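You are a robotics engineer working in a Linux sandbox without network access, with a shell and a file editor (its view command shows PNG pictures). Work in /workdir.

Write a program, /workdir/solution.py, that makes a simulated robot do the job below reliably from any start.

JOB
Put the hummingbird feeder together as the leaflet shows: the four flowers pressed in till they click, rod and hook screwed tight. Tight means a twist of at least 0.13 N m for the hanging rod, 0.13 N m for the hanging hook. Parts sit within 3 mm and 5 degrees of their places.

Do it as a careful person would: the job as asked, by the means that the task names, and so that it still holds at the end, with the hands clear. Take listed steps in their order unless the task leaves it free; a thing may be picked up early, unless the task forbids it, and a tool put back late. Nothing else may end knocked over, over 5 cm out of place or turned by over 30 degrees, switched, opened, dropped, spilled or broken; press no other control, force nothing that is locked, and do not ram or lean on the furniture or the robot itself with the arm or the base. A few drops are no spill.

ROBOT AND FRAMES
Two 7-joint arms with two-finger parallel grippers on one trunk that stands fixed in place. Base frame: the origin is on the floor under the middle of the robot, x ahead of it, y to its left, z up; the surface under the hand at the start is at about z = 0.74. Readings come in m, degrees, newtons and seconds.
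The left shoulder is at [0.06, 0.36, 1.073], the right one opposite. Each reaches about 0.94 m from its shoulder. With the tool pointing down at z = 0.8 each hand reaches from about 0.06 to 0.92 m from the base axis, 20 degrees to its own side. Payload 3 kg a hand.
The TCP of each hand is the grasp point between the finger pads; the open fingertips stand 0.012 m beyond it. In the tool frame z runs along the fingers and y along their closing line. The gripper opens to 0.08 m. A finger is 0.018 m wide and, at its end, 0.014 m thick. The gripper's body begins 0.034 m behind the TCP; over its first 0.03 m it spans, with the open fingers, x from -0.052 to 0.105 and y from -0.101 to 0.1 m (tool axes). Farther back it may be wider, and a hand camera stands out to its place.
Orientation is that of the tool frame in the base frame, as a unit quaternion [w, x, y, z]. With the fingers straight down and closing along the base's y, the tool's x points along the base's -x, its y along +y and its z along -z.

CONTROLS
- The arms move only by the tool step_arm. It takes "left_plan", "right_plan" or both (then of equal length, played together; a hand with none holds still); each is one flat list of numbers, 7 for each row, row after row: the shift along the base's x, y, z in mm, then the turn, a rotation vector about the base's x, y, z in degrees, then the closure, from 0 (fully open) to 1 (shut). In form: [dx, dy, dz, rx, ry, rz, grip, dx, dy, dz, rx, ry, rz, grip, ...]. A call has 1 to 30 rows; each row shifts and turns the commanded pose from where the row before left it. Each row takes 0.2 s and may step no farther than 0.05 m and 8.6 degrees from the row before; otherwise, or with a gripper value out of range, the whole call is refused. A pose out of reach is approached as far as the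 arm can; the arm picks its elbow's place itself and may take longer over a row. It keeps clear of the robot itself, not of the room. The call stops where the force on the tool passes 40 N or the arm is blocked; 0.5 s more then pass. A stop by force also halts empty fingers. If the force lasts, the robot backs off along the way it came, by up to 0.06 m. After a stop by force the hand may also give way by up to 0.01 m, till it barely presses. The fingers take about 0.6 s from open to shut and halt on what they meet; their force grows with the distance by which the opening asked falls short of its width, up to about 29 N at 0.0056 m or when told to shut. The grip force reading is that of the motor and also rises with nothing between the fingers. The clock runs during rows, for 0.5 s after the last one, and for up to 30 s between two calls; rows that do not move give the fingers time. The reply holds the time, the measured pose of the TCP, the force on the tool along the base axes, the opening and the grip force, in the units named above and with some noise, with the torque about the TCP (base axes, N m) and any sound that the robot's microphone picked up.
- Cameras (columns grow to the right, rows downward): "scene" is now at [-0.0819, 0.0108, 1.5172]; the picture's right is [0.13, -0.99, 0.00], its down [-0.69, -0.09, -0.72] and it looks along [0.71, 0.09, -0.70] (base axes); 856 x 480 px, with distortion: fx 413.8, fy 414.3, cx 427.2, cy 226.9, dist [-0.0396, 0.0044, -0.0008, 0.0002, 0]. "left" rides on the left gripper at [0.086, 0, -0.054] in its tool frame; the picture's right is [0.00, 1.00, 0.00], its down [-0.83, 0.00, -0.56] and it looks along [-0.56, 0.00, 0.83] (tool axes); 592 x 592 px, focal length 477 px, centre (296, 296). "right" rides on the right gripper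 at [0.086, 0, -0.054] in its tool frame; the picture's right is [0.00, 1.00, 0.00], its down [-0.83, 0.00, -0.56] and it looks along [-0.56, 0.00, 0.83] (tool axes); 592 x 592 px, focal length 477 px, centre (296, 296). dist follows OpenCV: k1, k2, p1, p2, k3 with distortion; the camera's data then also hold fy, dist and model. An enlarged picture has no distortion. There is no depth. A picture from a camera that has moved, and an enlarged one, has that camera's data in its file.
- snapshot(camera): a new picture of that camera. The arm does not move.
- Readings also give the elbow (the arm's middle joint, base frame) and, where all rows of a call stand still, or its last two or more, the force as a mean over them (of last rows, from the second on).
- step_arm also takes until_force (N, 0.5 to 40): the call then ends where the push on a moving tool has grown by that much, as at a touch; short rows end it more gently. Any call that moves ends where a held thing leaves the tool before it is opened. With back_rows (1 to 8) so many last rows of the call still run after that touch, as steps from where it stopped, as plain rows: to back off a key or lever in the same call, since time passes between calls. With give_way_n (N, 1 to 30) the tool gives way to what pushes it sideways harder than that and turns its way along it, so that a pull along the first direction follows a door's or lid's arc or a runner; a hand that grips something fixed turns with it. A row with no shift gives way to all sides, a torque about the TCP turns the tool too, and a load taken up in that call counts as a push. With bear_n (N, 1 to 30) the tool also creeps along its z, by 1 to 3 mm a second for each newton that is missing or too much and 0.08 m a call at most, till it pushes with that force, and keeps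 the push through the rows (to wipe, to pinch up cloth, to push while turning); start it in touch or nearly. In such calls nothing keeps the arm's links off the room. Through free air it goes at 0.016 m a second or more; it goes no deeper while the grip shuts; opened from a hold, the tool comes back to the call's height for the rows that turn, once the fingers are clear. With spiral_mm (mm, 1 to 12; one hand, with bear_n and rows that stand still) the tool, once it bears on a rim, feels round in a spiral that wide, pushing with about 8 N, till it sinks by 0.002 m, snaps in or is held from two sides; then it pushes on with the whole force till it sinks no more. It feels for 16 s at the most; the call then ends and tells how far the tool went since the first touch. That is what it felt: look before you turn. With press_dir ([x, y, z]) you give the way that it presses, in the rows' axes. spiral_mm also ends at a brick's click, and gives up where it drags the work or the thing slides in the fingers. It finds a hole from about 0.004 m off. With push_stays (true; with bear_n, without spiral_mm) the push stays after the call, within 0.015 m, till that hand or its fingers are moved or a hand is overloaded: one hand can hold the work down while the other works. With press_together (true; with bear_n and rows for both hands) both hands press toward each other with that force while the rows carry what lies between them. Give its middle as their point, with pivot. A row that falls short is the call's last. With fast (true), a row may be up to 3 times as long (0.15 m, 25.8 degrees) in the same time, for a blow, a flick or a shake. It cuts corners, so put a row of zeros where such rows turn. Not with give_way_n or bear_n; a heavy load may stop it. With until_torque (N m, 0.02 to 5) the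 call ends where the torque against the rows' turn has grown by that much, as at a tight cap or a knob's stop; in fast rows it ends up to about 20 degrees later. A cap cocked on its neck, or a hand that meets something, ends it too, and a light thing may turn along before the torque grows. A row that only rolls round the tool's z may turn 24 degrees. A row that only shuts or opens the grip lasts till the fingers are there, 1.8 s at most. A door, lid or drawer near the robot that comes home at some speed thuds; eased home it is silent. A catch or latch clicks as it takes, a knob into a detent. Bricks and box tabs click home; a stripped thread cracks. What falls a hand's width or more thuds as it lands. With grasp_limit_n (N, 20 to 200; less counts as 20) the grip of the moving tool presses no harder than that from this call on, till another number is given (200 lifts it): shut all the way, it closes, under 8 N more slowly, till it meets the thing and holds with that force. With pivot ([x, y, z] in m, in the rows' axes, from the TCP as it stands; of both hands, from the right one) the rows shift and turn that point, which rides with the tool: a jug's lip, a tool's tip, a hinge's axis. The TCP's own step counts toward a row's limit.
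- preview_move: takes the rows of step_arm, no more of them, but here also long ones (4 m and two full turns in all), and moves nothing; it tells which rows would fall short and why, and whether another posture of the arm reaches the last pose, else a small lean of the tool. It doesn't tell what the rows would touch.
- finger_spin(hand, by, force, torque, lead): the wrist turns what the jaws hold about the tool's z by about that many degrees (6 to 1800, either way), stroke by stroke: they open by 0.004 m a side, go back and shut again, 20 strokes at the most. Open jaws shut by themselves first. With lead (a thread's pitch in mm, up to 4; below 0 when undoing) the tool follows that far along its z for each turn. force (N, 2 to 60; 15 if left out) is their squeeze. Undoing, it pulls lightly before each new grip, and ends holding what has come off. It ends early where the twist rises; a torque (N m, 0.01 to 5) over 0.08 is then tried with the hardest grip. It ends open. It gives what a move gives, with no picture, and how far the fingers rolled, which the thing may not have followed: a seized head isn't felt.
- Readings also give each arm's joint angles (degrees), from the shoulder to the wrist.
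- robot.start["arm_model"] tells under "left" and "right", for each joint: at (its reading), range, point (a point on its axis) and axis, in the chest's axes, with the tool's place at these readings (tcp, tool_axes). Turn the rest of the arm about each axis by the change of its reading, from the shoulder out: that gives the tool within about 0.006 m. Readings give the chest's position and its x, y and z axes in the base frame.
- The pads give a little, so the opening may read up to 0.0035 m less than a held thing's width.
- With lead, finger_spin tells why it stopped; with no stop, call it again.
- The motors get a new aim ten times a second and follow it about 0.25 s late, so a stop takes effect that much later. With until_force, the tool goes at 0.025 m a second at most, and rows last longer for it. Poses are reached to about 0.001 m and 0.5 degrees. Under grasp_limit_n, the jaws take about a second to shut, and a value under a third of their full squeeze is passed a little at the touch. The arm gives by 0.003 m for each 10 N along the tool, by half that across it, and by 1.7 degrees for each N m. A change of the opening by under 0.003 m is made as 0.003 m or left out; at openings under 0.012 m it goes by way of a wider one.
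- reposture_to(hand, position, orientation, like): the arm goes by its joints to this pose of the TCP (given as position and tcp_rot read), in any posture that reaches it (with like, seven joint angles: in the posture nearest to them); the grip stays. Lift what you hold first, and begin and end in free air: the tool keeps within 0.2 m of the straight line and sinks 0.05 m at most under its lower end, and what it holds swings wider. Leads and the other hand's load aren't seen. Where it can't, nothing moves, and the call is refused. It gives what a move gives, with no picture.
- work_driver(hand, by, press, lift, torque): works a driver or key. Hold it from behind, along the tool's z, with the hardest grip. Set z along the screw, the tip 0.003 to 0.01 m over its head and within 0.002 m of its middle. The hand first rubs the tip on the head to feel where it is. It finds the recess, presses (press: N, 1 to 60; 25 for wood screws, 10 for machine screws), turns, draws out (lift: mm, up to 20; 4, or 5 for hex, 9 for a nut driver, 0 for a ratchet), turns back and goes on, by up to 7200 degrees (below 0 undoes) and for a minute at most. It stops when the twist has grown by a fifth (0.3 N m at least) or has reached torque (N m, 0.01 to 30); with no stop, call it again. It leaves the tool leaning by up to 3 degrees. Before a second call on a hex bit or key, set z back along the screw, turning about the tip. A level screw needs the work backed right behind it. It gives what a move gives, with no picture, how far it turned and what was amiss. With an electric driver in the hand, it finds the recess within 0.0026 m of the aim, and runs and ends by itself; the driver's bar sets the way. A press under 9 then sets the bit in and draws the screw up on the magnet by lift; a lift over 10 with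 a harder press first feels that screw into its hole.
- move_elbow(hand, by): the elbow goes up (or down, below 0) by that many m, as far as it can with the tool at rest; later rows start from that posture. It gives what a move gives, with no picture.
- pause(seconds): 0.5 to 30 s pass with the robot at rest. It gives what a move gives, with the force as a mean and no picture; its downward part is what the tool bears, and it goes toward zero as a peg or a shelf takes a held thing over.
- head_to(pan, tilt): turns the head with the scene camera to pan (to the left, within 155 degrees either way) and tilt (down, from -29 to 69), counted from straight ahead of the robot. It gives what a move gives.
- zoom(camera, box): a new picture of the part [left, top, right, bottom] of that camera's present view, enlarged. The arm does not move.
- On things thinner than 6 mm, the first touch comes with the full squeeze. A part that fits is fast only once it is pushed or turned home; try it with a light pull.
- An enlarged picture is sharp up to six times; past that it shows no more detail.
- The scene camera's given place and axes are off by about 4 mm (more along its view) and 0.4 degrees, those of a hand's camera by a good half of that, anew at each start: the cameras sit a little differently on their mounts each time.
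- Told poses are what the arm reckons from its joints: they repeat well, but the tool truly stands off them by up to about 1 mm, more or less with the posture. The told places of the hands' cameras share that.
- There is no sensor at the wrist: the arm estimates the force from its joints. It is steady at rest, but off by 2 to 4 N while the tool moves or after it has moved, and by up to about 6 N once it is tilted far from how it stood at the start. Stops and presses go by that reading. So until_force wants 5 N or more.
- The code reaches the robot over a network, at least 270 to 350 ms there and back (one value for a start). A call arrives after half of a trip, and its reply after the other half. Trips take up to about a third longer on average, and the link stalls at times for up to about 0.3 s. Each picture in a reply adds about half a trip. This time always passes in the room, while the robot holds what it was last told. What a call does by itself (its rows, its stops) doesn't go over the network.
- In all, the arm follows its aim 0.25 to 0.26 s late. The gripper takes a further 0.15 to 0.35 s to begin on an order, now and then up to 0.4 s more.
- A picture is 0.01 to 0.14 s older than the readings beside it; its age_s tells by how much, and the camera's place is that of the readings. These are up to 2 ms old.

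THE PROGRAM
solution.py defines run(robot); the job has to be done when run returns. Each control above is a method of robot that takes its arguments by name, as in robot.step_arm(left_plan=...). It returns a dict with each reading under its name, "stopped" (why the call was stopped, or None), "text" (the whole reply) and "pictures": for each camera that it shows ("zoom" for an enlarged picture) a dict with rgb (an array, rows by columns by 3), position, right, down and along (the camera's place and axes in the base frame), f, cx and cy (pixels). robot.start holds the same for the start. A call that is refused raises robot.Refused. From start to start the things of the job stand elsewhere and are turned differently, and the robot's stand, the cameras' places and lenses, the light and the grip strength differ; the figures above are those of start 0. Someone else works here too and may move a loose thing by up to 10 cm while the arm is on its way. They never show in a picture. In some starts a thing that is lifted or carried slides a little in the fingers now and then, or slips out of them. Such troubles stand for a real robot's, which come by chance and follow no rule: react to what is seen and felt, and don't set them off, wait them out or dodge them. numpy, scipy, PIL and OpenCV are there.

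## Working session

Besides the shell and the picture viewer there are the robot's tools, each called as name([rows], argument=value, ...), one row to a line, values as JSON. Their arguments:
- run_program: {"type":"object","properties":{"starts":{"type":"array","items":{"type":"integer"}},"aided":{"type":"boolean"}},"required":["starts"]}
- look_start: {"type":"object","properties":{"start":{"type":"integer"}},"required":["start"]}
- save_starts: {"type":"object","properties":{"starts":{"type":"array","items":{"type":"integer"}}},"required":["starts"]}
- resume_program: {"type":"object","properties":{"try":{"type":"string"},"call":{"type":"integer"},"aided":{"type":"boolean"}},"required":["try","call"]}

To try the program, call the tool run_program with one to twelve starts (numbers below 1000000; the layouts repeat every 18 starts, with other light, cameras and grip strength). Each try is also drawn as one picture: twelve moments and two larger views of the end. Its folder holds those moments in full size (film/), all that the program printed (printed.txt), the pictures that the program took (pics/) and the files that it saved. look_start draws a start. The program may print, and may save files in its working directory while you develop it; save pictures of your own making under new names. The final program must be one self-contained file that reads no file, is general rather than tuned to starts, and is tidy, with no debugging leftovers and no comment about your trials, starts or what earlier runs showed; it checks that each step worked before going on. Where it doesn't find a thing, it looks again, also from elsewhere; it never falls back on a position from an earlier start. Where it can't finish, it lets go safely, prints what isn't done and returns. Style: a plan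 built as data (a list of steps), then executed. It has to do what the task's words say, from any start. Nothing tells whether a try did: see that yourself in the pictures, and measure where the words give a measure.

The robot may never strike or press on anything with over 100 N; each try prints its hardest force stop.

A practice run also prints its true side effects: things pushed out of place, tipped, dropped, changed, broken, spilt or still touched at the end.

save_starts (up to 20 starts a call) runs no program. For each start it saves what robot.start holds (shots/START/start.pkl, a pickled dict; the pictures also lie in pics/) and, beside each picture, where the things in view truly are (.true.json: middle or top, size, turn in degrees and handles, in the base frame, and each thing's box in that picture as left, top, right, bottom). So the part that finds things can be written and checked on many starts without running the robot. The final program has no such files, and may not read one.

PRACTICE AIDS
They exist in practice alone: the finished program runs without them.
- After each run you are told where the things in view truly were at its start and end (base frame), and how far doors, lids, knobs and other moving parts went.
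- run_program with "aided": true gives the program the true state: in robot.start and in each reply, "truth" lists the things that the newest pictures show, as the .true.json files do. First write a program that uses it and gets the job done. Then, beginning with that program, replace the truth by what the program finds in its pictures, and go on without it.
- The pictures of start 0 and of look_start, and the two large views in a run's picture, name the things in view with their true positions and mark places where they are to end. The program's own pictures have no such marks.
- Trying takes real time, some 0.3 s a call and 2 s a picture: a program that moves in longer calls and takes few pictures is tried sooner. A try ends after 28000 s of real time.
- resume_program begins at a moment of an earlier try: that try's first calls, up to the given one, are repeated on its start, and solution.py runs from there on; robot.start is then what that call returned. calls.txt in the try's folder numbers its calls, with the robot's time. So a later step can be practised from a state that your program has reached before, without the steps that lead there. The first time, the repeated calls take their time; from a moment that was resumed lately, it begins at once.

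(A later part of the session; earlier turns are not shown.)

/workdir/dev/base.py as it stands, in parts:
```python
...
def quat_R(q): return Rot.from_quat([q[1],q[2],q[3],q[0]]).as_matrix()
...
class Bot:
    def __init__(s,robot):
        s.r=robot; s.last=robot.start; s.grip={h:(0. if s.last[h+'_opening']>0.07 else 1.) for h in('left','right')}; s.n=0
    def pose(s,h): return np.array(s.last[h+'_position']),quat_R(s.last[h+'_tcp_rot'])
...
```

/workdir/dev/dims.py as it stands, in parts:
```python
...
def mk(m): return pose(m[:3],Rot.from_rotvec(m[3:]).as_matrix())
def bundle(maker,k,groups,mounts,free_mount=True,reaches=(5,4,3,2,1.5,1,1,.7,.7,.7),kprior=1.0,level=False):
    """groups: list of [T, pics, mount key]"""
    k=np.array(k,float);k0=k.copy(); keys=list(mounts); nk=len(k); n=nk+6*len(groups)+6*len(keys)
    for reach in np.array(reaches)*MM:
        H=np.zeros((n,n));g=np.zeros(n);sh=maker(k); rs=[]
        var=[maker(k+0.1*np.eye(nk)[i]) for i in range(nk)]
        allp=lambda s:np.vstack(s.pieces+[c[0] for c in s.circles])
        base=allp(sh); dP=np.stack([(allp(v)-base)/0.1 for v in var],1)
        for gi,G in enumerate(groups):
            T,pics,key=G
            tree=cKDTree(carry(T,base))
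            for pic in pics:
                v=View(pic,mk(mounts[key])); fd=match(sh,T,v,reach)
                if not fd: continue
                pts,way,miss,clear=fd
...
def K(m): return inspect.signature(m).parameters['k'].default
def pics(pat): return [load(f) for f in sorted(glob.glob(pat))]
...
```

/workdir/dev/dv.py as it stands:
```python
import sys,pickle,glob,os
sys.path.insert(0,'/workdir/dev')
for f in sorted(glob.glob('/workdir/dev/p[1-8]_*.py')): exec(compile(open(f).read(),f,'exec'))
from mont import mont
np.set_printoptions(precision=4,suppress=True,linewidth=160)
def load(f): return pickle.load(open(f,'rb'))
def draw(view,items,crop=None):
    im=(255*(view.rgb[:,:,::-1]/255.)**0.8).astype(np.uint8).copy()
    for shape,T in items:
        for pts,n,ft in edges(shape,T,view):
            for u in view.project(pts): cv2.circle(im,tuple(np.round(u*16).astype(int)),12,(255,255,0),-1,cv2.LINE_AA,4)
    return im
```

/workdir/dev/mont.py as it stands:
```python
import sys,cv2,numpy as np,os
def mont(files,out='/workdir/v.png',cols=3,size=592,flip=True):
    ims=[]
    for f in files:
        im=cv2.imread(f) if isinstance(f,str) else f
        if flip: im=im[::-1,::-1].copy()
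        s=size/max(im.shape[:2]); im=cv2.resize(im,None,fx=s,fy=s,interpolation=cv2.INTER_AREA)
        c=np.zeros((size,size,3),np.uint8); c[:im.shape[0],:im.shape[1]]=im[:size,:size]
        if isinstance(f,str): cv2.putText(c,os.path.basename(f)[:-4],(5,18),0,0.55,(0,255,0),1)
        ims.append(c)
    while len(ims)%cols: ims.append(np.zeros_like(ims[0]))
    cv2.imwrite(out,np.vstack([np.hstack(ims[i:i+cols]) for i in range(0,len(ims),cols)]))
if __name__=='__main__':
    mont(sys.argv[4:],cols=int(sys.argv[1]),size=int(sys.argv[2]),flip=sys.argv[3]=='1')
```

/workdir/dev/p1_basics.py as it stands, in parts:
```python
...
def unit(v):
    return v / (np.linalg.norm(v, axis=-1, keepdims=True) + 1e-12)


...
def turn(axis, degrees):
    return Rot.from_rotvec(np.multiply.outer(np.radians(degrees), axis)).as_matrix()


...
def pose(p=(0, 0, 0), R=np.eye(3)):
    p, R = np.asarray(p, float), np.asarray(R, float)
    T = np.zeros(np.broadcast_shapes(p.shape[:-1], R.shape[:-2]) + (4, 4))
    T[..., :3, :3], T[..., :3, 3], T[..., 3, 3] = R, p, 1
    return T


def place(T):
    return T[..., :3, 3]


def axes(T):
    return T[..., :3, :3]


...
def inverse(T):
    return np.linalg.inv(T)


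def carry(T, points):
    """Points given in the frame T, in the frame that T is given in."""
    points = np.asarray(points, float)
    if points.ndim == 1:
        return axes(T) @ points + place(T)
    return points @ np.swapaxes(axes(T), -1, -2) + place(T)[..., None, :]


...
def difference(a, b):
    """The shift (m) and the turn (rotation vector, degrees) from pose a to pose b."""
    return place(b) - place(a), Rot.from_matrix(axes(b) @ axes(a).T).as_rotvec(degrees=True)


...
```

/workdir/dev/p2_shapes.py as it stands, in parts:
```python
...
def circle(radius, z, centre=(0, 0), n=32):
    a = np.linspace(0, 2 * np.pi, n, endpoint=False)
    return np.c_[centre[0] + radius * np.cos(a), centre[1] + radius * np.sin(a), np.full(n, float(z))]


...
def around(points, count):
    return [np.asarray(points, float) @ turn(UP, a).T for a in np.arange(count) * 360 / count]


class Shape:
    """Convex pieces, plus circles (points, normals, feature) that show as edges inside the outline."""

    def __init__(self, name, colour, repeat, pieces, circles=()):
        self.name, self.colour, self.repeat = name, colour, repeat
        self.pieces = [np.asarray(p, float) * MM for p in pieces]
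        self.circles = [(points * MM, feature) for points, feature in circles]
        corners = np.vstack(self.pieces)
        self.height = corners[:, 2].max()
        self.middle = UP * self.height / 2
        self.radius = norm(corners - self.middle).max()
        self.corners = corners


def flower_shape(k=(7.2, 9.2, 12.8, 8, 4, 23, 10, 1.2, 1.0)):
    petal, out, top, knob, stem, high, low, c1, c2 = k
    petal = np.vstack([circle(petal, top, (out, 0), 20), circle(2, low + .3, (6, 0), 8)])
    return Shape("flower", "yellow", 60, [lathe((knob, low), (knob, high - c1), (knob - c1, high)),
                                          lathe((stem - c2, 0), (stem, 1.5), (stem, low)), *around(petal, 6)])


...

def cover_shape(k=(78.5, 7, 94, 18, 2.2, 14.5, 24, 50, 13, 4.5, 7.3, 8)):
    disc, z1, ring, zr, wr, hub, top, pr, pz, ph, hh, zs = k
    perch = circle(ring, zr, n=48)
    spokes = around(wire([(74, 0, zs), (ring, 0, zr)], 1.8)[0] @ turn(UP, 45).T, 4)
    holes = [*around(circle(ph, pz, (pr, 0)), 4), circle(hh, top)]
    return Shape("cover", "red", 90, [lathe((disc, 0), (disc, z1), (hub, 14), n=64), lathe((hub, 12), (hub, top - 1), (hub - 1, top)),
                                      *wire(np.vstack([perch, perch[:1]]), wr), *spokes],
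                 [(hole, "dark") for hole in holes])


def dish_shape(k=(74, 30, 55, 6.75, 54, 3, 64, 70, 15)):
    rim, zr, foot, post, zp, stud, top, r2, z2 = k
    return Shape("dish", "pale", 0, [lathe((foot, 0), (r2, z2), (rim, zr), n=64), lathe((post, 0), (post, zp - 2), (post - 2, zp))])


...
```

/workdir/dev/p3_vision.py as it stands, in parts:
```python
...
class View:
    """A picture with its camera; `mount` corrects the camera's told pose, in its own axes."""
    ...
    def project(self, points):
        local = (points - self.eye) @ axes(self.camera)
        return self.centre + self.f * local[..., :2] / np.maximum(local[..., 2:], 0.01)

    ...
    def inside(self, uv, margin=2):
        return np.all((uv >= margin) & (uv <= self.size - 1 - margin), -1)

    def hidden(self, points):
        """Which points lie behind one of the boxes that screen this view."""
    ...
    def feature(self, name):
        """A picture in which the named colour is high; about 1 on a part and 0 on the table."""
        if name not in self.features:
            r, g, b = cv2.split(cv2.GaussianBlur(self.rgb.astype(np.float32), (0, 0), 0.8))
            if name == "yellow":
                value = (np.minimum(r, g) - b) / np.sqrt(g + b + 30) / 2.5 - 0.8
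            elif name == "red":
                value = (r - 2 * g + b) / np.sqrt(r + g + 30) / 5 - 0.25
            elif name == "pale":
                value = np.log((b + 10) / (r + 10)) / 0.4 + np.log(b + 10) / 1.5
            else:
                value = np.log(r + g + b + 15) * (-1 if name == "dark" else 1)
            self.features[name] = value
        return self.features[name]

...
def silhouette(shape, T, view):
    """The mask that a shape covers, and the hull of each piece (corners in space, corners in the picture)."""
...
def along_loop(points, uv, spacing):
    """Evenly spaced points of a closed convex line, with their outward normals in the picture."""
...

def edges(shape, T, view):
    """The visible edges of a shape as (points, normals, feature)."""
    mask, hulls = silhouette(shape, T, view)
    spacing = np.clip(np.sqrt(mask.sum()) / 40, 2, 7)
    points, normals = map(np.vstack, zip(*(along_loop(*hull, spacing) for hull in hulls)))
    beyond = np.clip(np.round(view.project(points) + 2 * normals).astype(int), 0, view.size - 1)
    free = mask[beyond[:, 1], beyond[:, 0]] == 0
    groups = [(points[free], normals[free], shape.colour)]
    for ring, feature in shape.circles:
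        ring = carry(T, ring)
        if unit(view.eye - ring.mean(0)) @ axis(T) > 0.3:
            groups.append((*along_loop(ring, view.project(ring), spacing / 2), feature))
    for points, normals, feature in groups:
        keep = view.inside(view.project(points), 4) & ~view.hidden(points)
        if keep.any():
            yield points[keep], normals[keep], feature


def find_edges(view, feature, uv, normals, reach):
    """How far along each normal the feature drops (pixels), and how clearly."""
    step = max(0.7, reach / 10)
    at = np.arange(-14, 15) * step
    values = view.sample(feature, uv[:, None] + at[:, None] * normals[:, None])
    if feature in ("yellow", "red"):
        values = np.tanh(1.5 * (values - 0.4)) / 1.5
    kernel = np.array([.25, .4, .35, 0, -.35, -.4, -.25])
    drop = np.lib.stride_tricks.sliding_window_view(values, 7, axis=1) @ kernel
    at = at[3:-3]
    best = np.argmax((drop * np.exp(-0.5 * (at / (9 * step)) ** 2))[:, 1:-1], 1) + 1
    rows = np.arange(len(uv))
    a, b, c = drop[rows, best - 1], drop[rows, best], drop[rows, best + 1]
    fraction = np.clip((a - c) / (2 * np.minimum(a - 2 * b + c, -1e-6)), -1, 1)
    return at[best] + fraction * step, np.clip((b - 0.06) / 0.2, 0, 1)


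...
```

View /workdir/v.png

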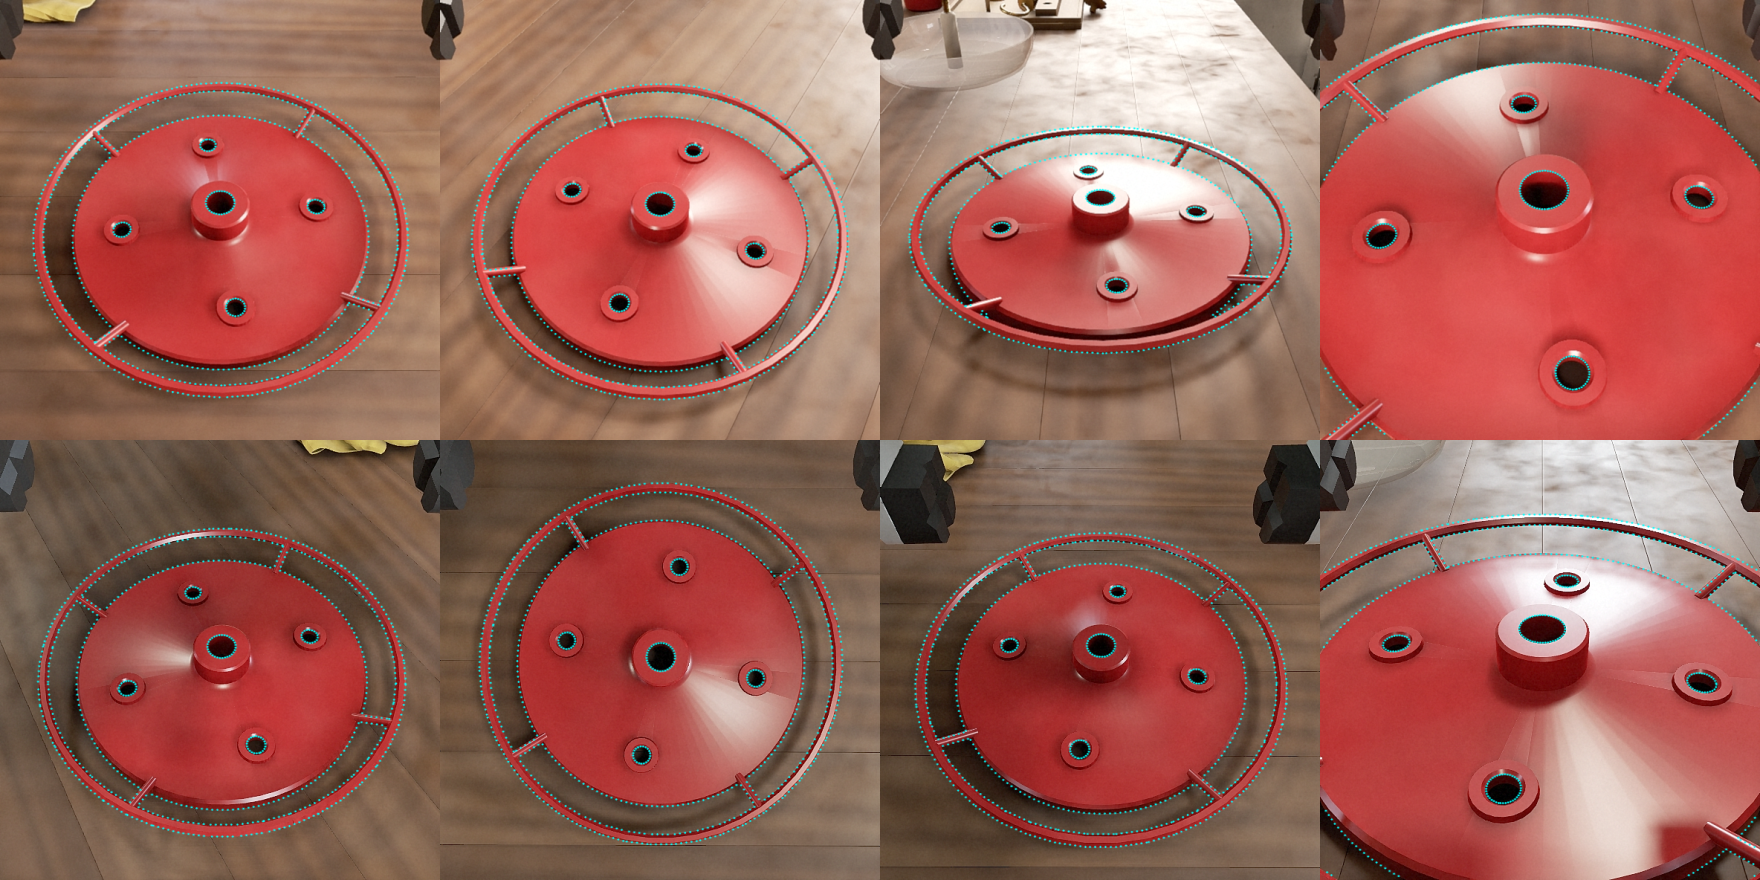

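```bash
cd /workdir; cat > dev/dims2.py <<'EOF'
exec(open('/workdir/dev/dims.py').read().split("if __name__")[0])
M=load('dev/ML.pkl')
A='runs/005_start0/';B='runs/005_start1/'
ims=[]
def go(maker,G,M,n=2,**kw):
    k=bundle(maker,K(maker),G,M,**kw)
    a=[draw(View(p,mk(M[g[2]])),[(maker(k),g[0])]) for g in G for p in g[1]]
    ims.extend(a[i] for i in np.linspace(1,len(a)-2,n).astype(int)); return k
G=[[pose([.768,.102,.74]),pics(A+'dish*.pkl'),'L0'],[pose([.787,.116,.74]),pics(B+'dish*.pkl'),'L1']]
go(dish_shape,G,M,free_mount=False,kprior=3,level=True)
G=[[G[0][0],pics(A+'post*.pkl'),'L0'],[G[1][0],pics(B+'post*.pkl'),'L1']]
go(stud_shape,G,M,n=1,free_mount=False,level=True)
R={'R0':np.zeros(6),'R1':np.zeros(6)}
G=[[pose([.767,-.135,.748]),pics(A+'rod*.pkl'),'R0'],[pose([.767,-.135,.748]),pics(B+'rod*.pkl'),'R1']]
go(rod_shape,G,R,kprior=2)
G=[[pose([.858,-.124,.74]),pics(A+'moat*.pkl'),'R0'],[pose([.767,-.073,.748]),pics(B+'moat*.pkl'),'R1']]
go(moat_shape,G,R,n=1,free_mount=False,level=True,kprior=2)
G=[[pose([.671,-.219,.748],turn(UP,-43)),pics(B+'hook*.pkl'),'R1']]
go(hook_shape,G,R,n=3,free_mount=False,kprior=2)
G=[]
for f,p,key,Rm in((B+'fl1',[.638,-.12,.74],'R1',turn(UP,171)),(B+'fl2',[.827,-.26,.74],'R1',turn(UP,171)),(A+'fl3',[.81,-.309,.763],'R0',turn(UP,44)@turn(X,180))):
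    P=pics(f+'*.pkl'); V=[View(x,mk(R[key])) for x in P]
    best=max((fit(flower_shape(),pose(p,Rm@turn(UP,a)),V) for a in (0,15,30,45)),key=lambda f:f.score); print(best.score)
    G.append([best.pose,P,key])
go(flower_shape,G,R,n=3,free_mount=False)
mont(ims,cols=4,size=440)
M.update(R);pickle.dump(M,open('dev/M.pkl','wb'))
EOF
time python3 dev/dims2.py
```

```text
dish_shape k [74.15, 30.44, 55.0, 6.75, 54.0, 3.0, 64.0, 72.19, 14.58]
 resid [0.08 0.11 0.28 0.15 0.15 0.1  0.36 0.18]
 pose [0.7685 0.1028 0.7441] [-0.0065  0.0018  1.    ] 1.1
 pose [0.7867 0.116  0.7436] [-0.0073  0.0037  1.    ] 0.0
 mount L0 [-0.25 -1.36 -0.81] [ 0.044  0.316 -0.043]
 mount L1 [ 0.63 -0.93 -6.46] [-0.188  0.154 -0.074]
stud_shape k [2.44, 52.71, 65.29]
 resid [0.17 0.1  0.11 0.14 0.16 0.08]
 pose [0.7683 0.1027 0.7394] [0.0009 0.0045 1.    ] -87.5
 pose [0.7866 0.1171 0.7396] [ 0.0003 -0.0094  1.    ] 107.0
 mount L0 [-0.25 -1.36 -0.81] [ 0.044  0.316 -0.043]
 mount L1 [ 0.63 -0.93 -6.46] [-0.188  0.154 -0.074]
rod_shape k [10.83, 2.86, 6.35, 6.0, 14.46, 19.4, 2.72, 10.39, 75.68, 93.93, 128.55]
 resid [0.15 0.07 0.14 0.14 0.12 0.11 0.11 0.1  0.17 0.07]
 pose [ 0.7678 -0.1367  0.7472] [-0.0017  0.0029  1.    ] 11.1
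 pose [ 0.7657 -0.1352  0.7461] [-0.001   0.0023  1.    ] -7.3
 mount R0 [-0.46 -3.84 -0.35] [-0.57   0.388 -0.622]
 mount R1 [ 2.9  -4.43  0.52] [-0.532  0.026 -0.093]
moat_shape k [24.72, 20.0, 2.89, 21.11, 6.5, 25.0]
 resid [0.1  0.17 0.13 0.14 0.17 0.14 0.45]
 pose [ 0.8587 -0.126   0.7407] [-0.005 -0.002  1.   ] -1.4
 pose [ 0.7659 -0.0734  0.7477] [-0.0001  0.0009  1.    ] -3.3
 mount R0 [-0.47 -3.84 -0.35] [-0.57   0.388 -0.622]
 mount R1 [ 2.89 -4.43  0.52] [-0.532  0.025 -0.093]
hook_shape k [10.98, 14.04, 17.87, 2.07, 24.39, 14.98, 43.01, 39.99, -51.31]
 resid [0.17 0.15 0.26 0.49 0.19]
 pose [ 0.6704 -0.2193  0.7458] [-0.0053 -0.0002  1.    ] -43.2
 mount R0 [-0.47 -3.84 -0.35] [-0.57   0.388 -0.622]
 mount R1 [ 2.88 -4.42  0.52] [-0.532  0.025 -0.093]
0.48295454545454547
0.7701863354037267
0.5241370709727398
flower_shape k [7.96, 8.94, 12.89, 7.52, 4.47, 23.45, 10.0, 0.92, 0.53]
 resid [0.04 0.18 0.54 0.05 0.04 0.16 0.09]
 pose [ 0.6367 -0.1202  0.7376] [-0.0104  0.      0.9999] -158.9
 pose [ 0.8258 -0.2601  0.7374] [-0.0072 -0.0043  1.    ] -158.4
 pose [ 0.8108 -0.3112  0.7614] [ 0.0022  0.0049 -1.    ] 15.0
 mount R0 [-0.46 -3.84 -0.35] [-0.57   0.388 -0.622]
 mount R1 [ 2.9  -4.41  0.52] [-0.532  0.025 -0.093]
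real	0m3.436s
user	0m3.248s
sys	0m0.337s
```

View /workdir/v.png

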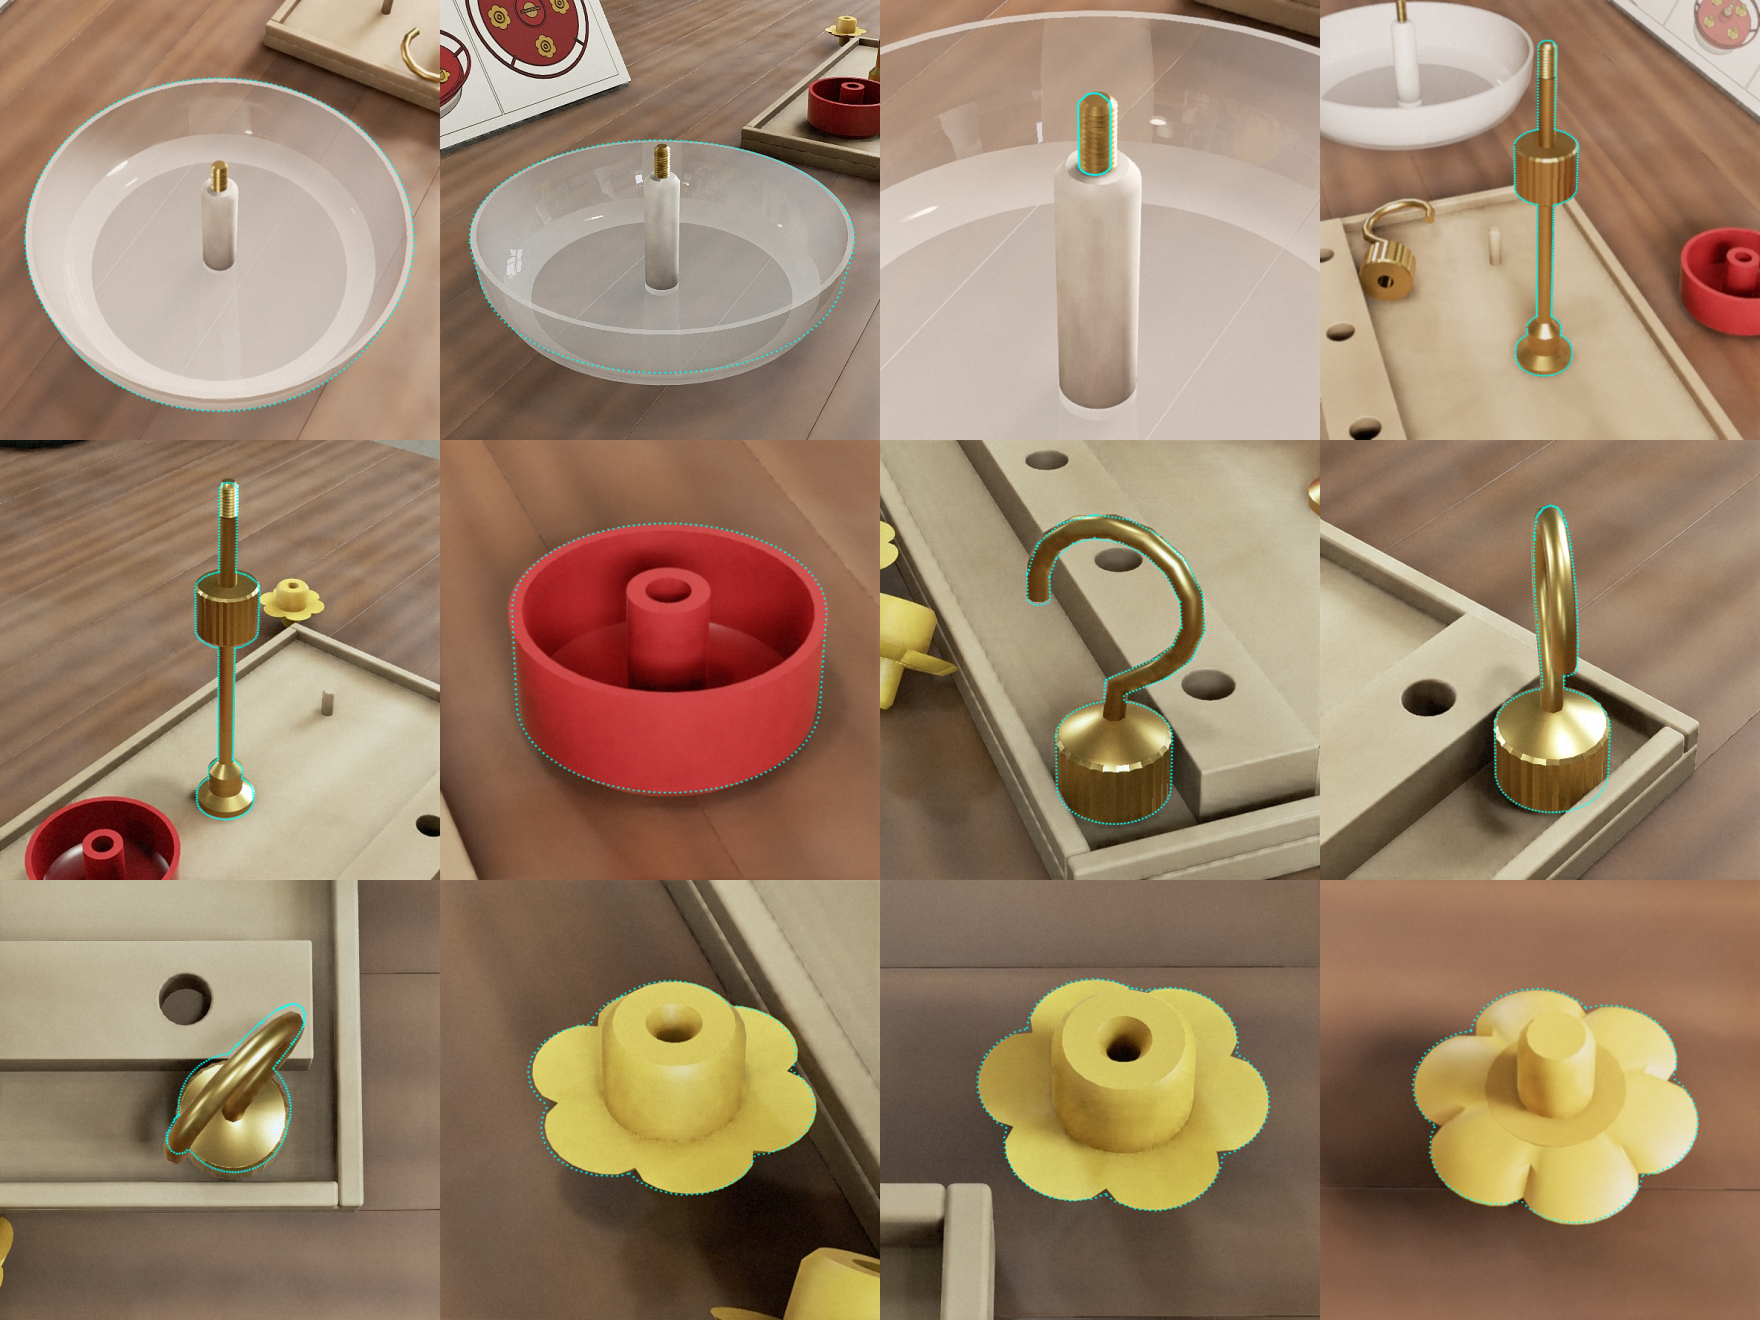

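```bash
cd /workdir; python3 - <<'EOF'
import re
s=open('dev/p2_shapes.py').read()
s=s.replace('''class Shape:
    """Convex pieces, plus circles (points, normals, feature) that show as edges inside the outline."""

    def __init__(self, name, colour, repeat, pieces, circles=()):
        self.name, self.colour, self.repeat = name, colour, repeat
        self.pieces = [np.asarray(p, float) * MM for p in pieces]
        self.circles = [(points * MM, feature) for points, feature in circles]
        corners = np.vstack(self.pieces)
''','''def hole(radius, z, centre=(0, 0)):
    """The rim of a dark hole as a mark: points, outward directions, the way they face, feature."""
    return circle(radius, z, centre, 40), circle(1, 0, n=40), UP, "dark"


def line(start, end, outward, feature):
    return np.linspace(start, end, 24), np.tile(outward, (24, 1)), None, feature


class Shape:
    """Convex pieces that make up the outline, plus marks: further edges at which a feature drops."""

    def __init__(self, name, colour, repeat, pieces, marks=()):
        self.name, self.colour, self.repeat = name, colour, repeat
        self.pieces = [np.asarray(p, float) * MM for p in pieces]
        self.marks = [(points * MM, *rest) for points, *rest in marks]
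        corners = np.vstack(self.pieces or [mark[0] for mark in self.marks])
''')
s=s.replace("holes = [*around(circle(ph, pz, (pr, 0)), 4), circle(hh, top)]","holes = [hole(hh, top), *(hole(ph, pz, c) for c in around((pr, 0, 0), 4))]")
s=s.replace(''' *spokes],
                 [(hole, "dark") for hole in holes])''',''' *spokes], holes)''')
s=s.replace("k=(78.5, 7, 94, 18, 2.2, 14.5, 24, 50, 13, 4.5, 7.3, 8)","k=(78, 7.5, 93, 17, 2.45, 14.5, 24, 51.9, 10.1, 4.55, 7.3, 7.1)")
s=s.replace("k=(74, 30, 55, 6.75, 54, 3, 64, 70, 15)","k=(74.1, 34, 55, 6.75, 54, 3, 64, 70, 12)")
s+='''def pads_shape(opening, k=(7.5, 11, -9, -6, 9, 9, 14, 7)):
    x1, z1, x2, z2, x3, y3, y4, y5 = k
    marks = []
    for side in (-1, 1):
        def at(x, y, z):
            return x, side * (opening / MM / 2 + y), z
        marks += [line(at(x1, 2, z1), at(x1, 8, z1), UP, "pad"), line(at(x2, 2, z2), at(x2, 6, z2), -X, "pad"),
                  line(at(x3, y3, -4), at(x3, y3, 8), side * Y, "dark"), line(at(7, y5, z2), at(-7, y5, z2), side * Y, "dark")]
    return Shape("pads", None, 360, [], marks)


'''
open('dev/p2_shapes.py','w').write(s)
s=open('dev/p3_vision.py').read()
a=s.index('def edges('); b=s.index('def find_edges')
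s=s[:a]+'''def edges(shape, T, view):
    """The visible edges of a shape as (points, normals, feature)."""
    groups = []
    if shape.pieces:
        mask, hulls = silhouette(shape, T, view)
        spacing = np.clip(np.sqrt(mask.sum()) / 40, 2, 7)
        points, normals = map(np.vstack, zip(*(along_loop(*hull, spacing) for hull in hulls)))
        beyond = np.clip(np.round(view.project(points) + 2 * normals).astype(int), 0, view.size - 1)
        free = mask[beyond[:, 1], beyond[:, 0]] == 0
        groups.append((points[free], normals[free], shape.colour))
    for points, outward, facing, feature in shape.marks:
        points = carry(T, points)
        if facing is None or unit(view.eye - points[0]) @ axes(T) @ facing > 0.3:
            uv = view.project(points)
            normals = unit(np.gradient(uv, axis=0)[:, ::-1] * [1, -1])
            out = view.project(points + outward @ axes(T).T * MM) - uv
            groups.append((points, normals * np.sign(np.sum(normals * out, 1, keepdims=True)), feature))
    for points, normals, feature in groups:
        keep = view.inside(view.project(points), 4) & ~view.hidden(points)
        if keep.any():
            yield points[keep], normals[keep], feature


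'''+s[b:]
s=s.replace('''            else:
                value = np.log(r + g''','''            elif name == "pad":
                value = np.log(b + 10) - 1.7 * np.log(r + 10)
            else:
                value = np.log(r + g''')
open('dev/p3_vision.py','w').write(s)
s=open('dev/dims.py').read().replace("for c in s.circles","for c in s.marks"); open('dev/dims.py','w').write(s)
EOF
cat > dev/dims3.py <<'EOF'
exec(open('/workdir/dev/dims.py').read().split("if __name__")[0])
M=load('dev/M.pkl')
from scipy.optimize import least_squares
# told camera in the tool
cs=[]
for f in glob.glob('runs/005_start*/own_*.pkl'):
    p=load(f); cs.append(inverse(pose(p['tcp'],p['R']))@View(p).told)
cs=np.array(cs); print(place(cs).mean(0),place(cs).std(0)); print(Rot.from_matrix(axes(cs)).mean().as_matrix())
a=np.degrees(np.arctan2(0.5638,0.8259)); 
CAM=pose([.086,0,-.054],turn(Y,-a)@np.array([[0,-1,0],[1,0,0],[0,0,1.]])); print(CAM)
k=np.array(K(pads_shape),float)
data=[(load(f'runs/005_start{s}/own_{h}_{g}.pkl'),h[0].upper()+str(s),h) for s in (0,1) for h in HANDS for g in (0,25,50,75)]
keys=['L0','L1','R0','R1']; x=np.r_[k,np.zeros(24)]
for i,key in enumerate(keys): x[8+6*i:14+6*i]=M[key]*([1000]*3+[57.3]*3)
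x0=x.copy()
def un(x,key): i=keys.index(key); return mk(x[8+6*i:14+6*i]/([1000]*3+[57.3]*3))
for reach in (4,3,2,1,1,.7):
    obs=[]
    for p,key,h in data:
        v=View(p,un(x,key)); T=v.told@inverse(CAM); op=p['read'][h+'_opening']; sh=pads_shape(op,x[:8]); o=[]
        for (pts,n,ft) in edges(sh,T,v):
            uv=v.project(pts); off,cl=find_edges(v,ft,uv,n,reach*4.7); o.append((uv+off[:,None]*n,n,cl))
        assert sum(len(q[0]) for q in o)==192
        obs.append([np.concatenate(c) for c in zip(*o)]+[T,op,v])
    def res(x):
        r=[]
        for (p,key,h),(t,n,cl,T,op,v) in zip(data,obs):
            v.camera=v.told@un(x,key); v.eye=place(v.camera)
            r.append(cl*np.sum((v.project(carry(T,pads_shape(op,x[:8]).corners))-t)*n,1))
        return np.r_[np.concatenate(r),(x-x0)[:8]*0.3,((x-x0)[8:20].reshape(2,6)*([3]*3+[15]*3)).ravel(),(x[20:].reshape(2,6)*([.1]*3+[1]*3)).ravel()]
    s=least_squares(res,x,loss='cauchy',f_scale=max(.4,reach*.6),max_nfev=15); x=s.x
print(x[:8].round(2)); 
for i,key in enumerate(keys): print(key,x[8+6*i:14+6*i].round(2),x0[8+6*i:14+6*i].round(2))
print(np.median(np.abs(res(x)[:-32]).reshape(16,8,24),(0,2)))
ims=[]
for (p,key,h),o in list(zip(data,obs))[1::4]:
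    v=View(p,un(x,key)); ims.append(cv2.resize(draw(v,[(pads_shape(o[4],x[:8]),o[3])])[400:],None,fx=1.5,fy=1.5))
cv2.imwrite('v.png',np.vstack([np.hstack(ims[:2]),np.hstack(ims[2:])]))
pickle.dump({k:x[8+6*i:14+6*i]/([1000]*3+[57.3]*3) for i,k in enumerate(keys)},open('dev/M2.pkl','wb'))
EOF
time python3 dev/dims3.py
```

```text
[ 0.0858 -0.0003 -0.0547] [0.0004 0.0004 0.0002]
[[-0.0018 -0.8263 -0.5633]
 [ 1.     -0.0007 -0.0021]
 [ 0.0013 -0.5633  0.8263]]
[[ 0.     -0.8259 -0.5638  0.086 ]
 [ 1.      0.      0.      0.    ]
 [ 0.     -0.5638  0.8259 -0.054 ]
 [ 0.      0.      0.      1.    ]]Traceback (most recent call last):
  File "/workdir/dev/dims3.py", line 23, in <module>
    assert sum(len(q[0]) for q in o)==192
           ^^^^^^^^^^^^^^^^^^^^^^^^^^^^^^
AssertionError

real	0m0.634s
user	0m0.592s
sys	0m0.187s
```

View /workdir/v.png

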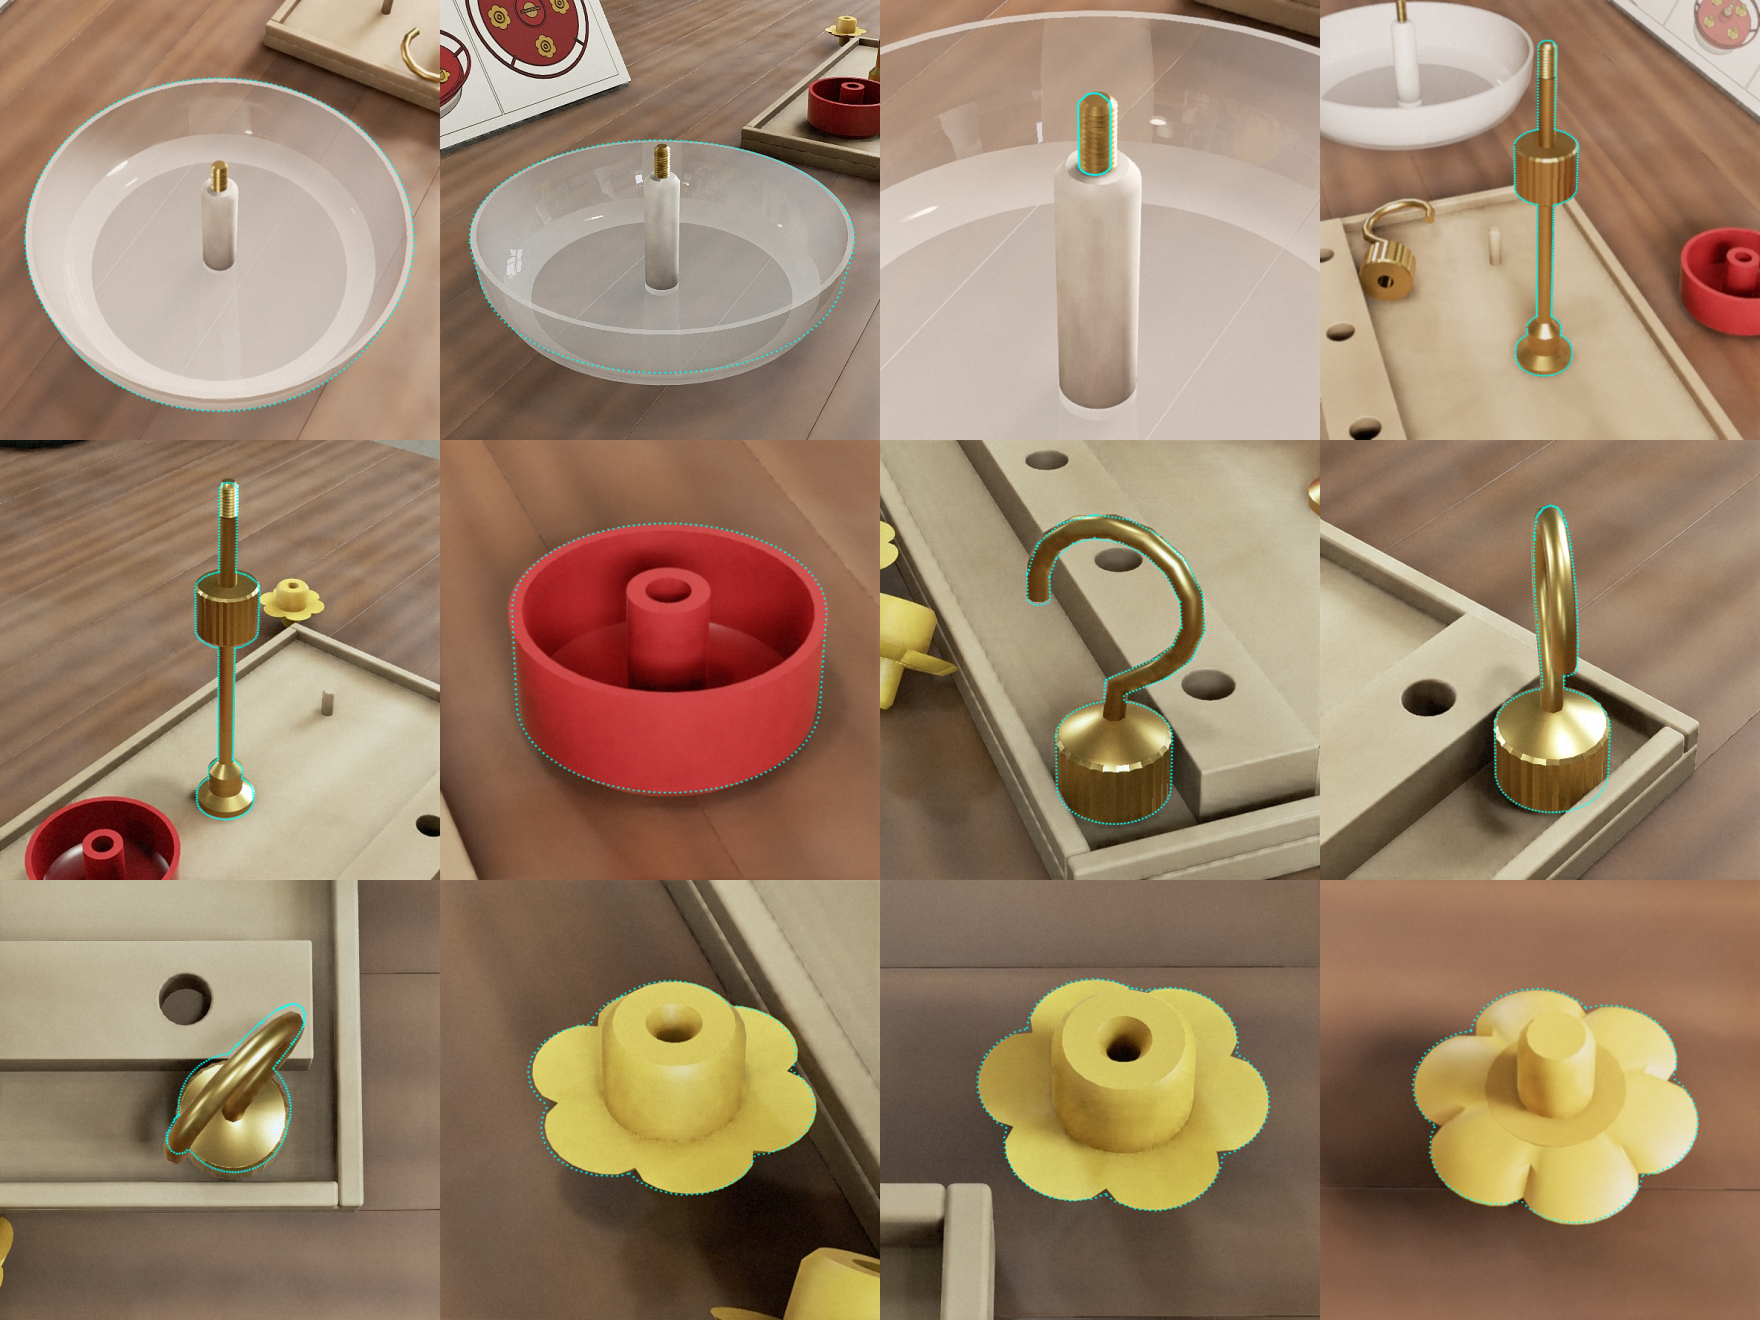

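```bash
cd /workdir; cat > dev/t.py <<'EOF'
exec(open('/workdir/dev/dv.py').read())
a=np.degrees(np.arctan2(0.5638,0.8259)); 
CAM=pose([.086,0,-.054],turn(Y,-a)@np.array([[0,-1,0],[1,0,0],[0,0,1.]]))
for f in sorted(glob.glob('runs/005_start*/own_*_[05]*.pkl'))+sorted(glob.glob('runs/005_start0/cover*.pkl'))+sorted(glob.glob('runs/005_start0/rod*.pkl')):
    p=load(f); d=difference(CAM,inverse(pose(p['tcp'],p['R']))@View(p).told); print(f[5:],(d[0]*1000).round(1),d[1].round(2))
from base import quat_R
for s in range(5):
    st=load(f'shots/{s}/start.pkl')
    for h in HANDS:
        d=difference(CAM,inverse(pose(st[h+'_position'],quat_R(st[h+'_tcp_rot'])))@View(st['pictures'][h]).told); print(s,h,(d[0]*1000).round(1),d[1].round(2))
EOF
python3 dev/t.py
```

```text
005_start0/own_left_0.pkl [-0.2 -0.1 -0.5] [0.09 0.   0.1 ]
005_start0/own_left_50.pkl [-0.1 -0.1 -0.5] [ 0.09 -0.    0.1 ]
005_start0/own_right_0.pkl [-0.5 -0.9 -0.9] [0.1  0.   0.08]
005_start0/own_right_50.pkl [-0.5 -0.9 -1. ] [0.1  0.   0.08]
005_start1/own_left_0.pkl [-0.5  0.  -0.4] [0.06 0.05 0.09]
005_start1/own_left_50.pkl [-0.6  0.  -0.4] [0.06 0.06 0.1 ]
005_start1/own_right_0.pkl [ 0.6  0.  -0.8] [0.06 0.09 0.13]
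005_start1/own_right_50.pkl [ 0.5  0.  -0.7] [0.06 0.09 0.13]
005_start0/cover_0.pkl [-0.1 -0.  -0.7] [0.08 0.01 0.04]
005_start0/cover_1.pkl [-0.6  0.2 -0.4] [0.09 0.23 0.09]
005_start0/cover_3.pkl [-0.5 -0.  -0.6] [-0.1   0.22  0.05]
005_start0/cover_4.pkl [-0.3 -0.3 -0.6] [-0.02 -0.05  0.08]
005_start0/cover_5.pkl [-0.2 -0.2 -0.7] [0.   0.04 0.03]
005_start0/cover_7.pkl [-0.3  0.2 -0.4] [ 0.13  0.19 -0.01]
005_start0/cover_8.pkl [-0.4  0.1 -0.4] [-0.04  0.07  0.14]
005_start0/cover_9.pkl [-0.2  0.2 -0.8] [0.02 0.09 0.07]
005_start0/rod_0.pkl [-0.3 -1.1 -0.7] [ 0.08 -0.03  0.04]
005_start0/rod_1.pkl [ 0.7 -0.4 -1.5] [0.02 0.19 0.07]
005_start0/rod_2.pkl [ 0.2 -0.4 -1.2] [0.15 0.13 0.03]
005_start0/rod_3.pkl [-1.3 -0.3 -0.5] [-0.03  0.04  0.06]
005_start0/rod_4.pkl [ 0.3  0.3 -1.1] [0.07 0.29 0.07]
0 left [-0.1 -0.2 -0.4] [ 0.12 -0.01  0.07]
0 right [-0.5 -1.  -0.6] [0.1  0.   0.08]
1 left [-0.4  0.3 -0.6] [0.07 0.05 0.09]
1 right [ 0.6  0.3 -0.7] [0.08 0.09 0.13]
2 left [-0.3  0.  -0.7] [0.06 0.1  0.11]
2 right [ 0.3 -0.9 -1. ] [0.   0.14 0.08]
3 left [-0.5 -0.1 -0.3] [ 0.05  0.14 -0.12]
3 right [-0.9  0.5 -0.8] [ 0.04  0.13 -0.18]
4 left [-0.3  0.1 -0.6] [-0.02  0.09 -0.1 ]
4 right [-0.2 -1.2 -0.7] [-0.1   0.1  -0.13]
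```

```bash
cd /workdir; cat > dev/t.py <<'EOF'
exec(open('/workdir/dev/dims.py').read().split("if __name__")[0])
a=np.degrees(np.arctan2(0.5638,0.8259)); 
CAM=pose([.086,0,-.054],turn(Y,-a)@np.array([[0,-1,0],[1,0,0],[0,0,1.]]))
def alt(p):
    C=pose(p['tcp'],p['R'])@CAM; p=dict(p); p['position']=place(C); p['right'],p['down'],p['along']=axes(C).T; return p
for f in (lambda p:p,alt):
    M={'L0':np.zeros(6),'L1':np.zeros(6)}
    P=lambda s:[f(p) for p in pics(s)]
    G=[[pose([.633,.36,.74],turn(UP,-82)),P('runs/005_start0/cover*.pkl')+P('runs/005_start0/hub*.pkl'),'L0'],[pose([.655,.334,.74],turn(UP,-101)),P('runs/005_start1/cover*.pkl')+P('runs/005_start1/hub*.pkl'),'L1']]
    k=bundle(cover_shape,K(cover_shape),G,M)
    M=load('dev/M.pkl');B='runs/005_start1/'
    G=[[pose([.767,-.135,.748]),P(B+'rod*.pkl'),'R1']]
    bundle(rod_shape,K(rod_shape),G,{'R1':M['R1']})
    G=[[pose([.671,-.219,.748],turn(UP,-43)),P(B+'hook*.pkl'),'R1']]
    bundle(hook_shape,K(hook_shape),G,{'R1':M['R1']})
EOF
python3 dev/t.py; sed -i 's/for g in (0,25,50,75)\]/for g in (25,50,75)]/; s/reshape(16,8,24)/reshape(12,8,24)/; s/\[1::4\]/[::3]/' dev/dims3.py; sed -i 's/keep = view.inside(view.project(points), 4)/keep = view.inside(view.project(points), 3)/' dev/p3_vision.py; python3 dev/dims3.py | tail -8
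```

```text
cover_shape k [77.98, 7.36, 92.86, 16.78, 2.45, 14.5, 23.83, 51.9, 9.78, 4.57, 7.27, 6.83]
 resid [0.18 0.17 0.31 0.16 0.18 0.15 0.28 0.17 0.13 0.13 0.14 0.38 0.12 0.09 0.1  0.12 0.09 0.14 0.24 0.12 0.11 0.14 0.16 0.15]
 pose [0.6335 0.3603 0.7407] [-0.0036  0.0015  1.    ] -81.8
 pose [0.6552 0.334  0.7407] [-0.0003  0.0013  1.    ] -101.2
 mount L0 [-0.19 -1.36 -0.8 ] [ 0.042  0.305 -0.081]
 mount L1 [ 0.67 -0.95 -6.37] [-0.19   0.15  -0.087]
rod_shape k [10.74, 2.76, 6.33, 6.0, 14.45, 19.09, 2.74, 10.26, 75.33, 93.28, 127.61]
 resid [0.11 0.11 0.08 0.14 0.07]
 pose [ 0.7657 -0.1352  0.7467] [-0.001   0.0024  1.    ] 6.7
 mount R1 [ 2.9  -3.49  3.06] [-0.386  0.025 -0.09 ]
hook_shape k [10.79, 14.1, 17.97, 2.04, 23.9, 14.75, 42.63, 39.95, -50.19]
 resid [0.13 0.09 0.08 0.13 0.1 ]
 pose [ 0.6705 -0.2194  0.7486] [-0.0029  0.002   1.    ] -43.3
 mount R1 [ 3.47 -0.66  3.51] [-0.16  -0.138 -0.059]
cover_shape k [78.05, 7.37, 92.94, 16.8, 2.44, 14.5, 23.76, 51.97, 9.76, 4.57, 7.28, 6.78]
 resid [0.18 0.22 0.16 0.21 0.23 0.17 0.29 0.2  0.11 0.24 0.16 0.18 0.1  0.19 0.16 0.1  0.16 0.08 0.2  0.11 0.08 0.1  0.15 0.16]
 pose [0.6334 0.3608 0.7408] [-0.0001 -0.0001  1.    ] -81.9
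 pose [0.6552 0.3339 0.7406] [-0.0006  0.0014  1.    ] -101.2
 mount L0 [ 0.4  -0.36 -1.4 ] [0.211 0.17  0.182]
 mount L1 [ 0.9  -0.42 -6.92] [-0.087  0.023 -0.002]
rod_shape k [10.76, 2.79, 6.33, 6.0, 14.5, 18.86, 2.73, 10.24, 75.47, 93.61, 128.12]
 resid [0.07 0.09 0.06 0.05 0.07]
 pose [ 0.7667 -0.1351  0.7471] [0.0002 0.0001 1.    ] -2.3
 mount R1 [3.47 0.11 3.41] [ 0.196 -0.213  0.106]
hook_shape k [10.72, 14.23, 17.93, 2.04, 23.72, 14.76, 42.34, 39.7, -50.25]
 resid [0.19 0.12 0.14 0.08 0.13]
 pose [ 0.6712 -0.2194  0.7484] [-0.0056  0.0075  1.    ] -43.7
 mount R1 [ 4.86 -0.84  3.76] [-0.235 -0.474  0.193]
 [ 0.     -0.5638  0.8259 -0.054 ]
 [ 0.      0.      0.      1.    ]]
[17.1   4.05 -7.16 -4.64  9.4   9.22 14.    7.89]
L0 [ 1.14 -1.32 -0.91  0.44 -0.3   0.05] [-0.25 -1.36 -0.81  0.04  0.32 -0.04]
L1 [ 1.47 -0.96 -6.31  0.34 -0.23  0.01] [ 0.63 -0.93 -6.46 -0.19  0.15 -0.07]
R0 [ 1.82 -0.56  1.09  0.27 -0.2  -0.3 ] [-0.46 -3.84 -0.35 -0.57  0.39 -0.62]
R1 [ 3.75  0.88  1.18  0.84 -0.41  0.18] [ 2.9  -4.41  0.52 -0.53  0.03 -0.09]
[0.4399 0.1984 0.2043 0.1742 0.3647 0.1531 0.26   0.3038]
```

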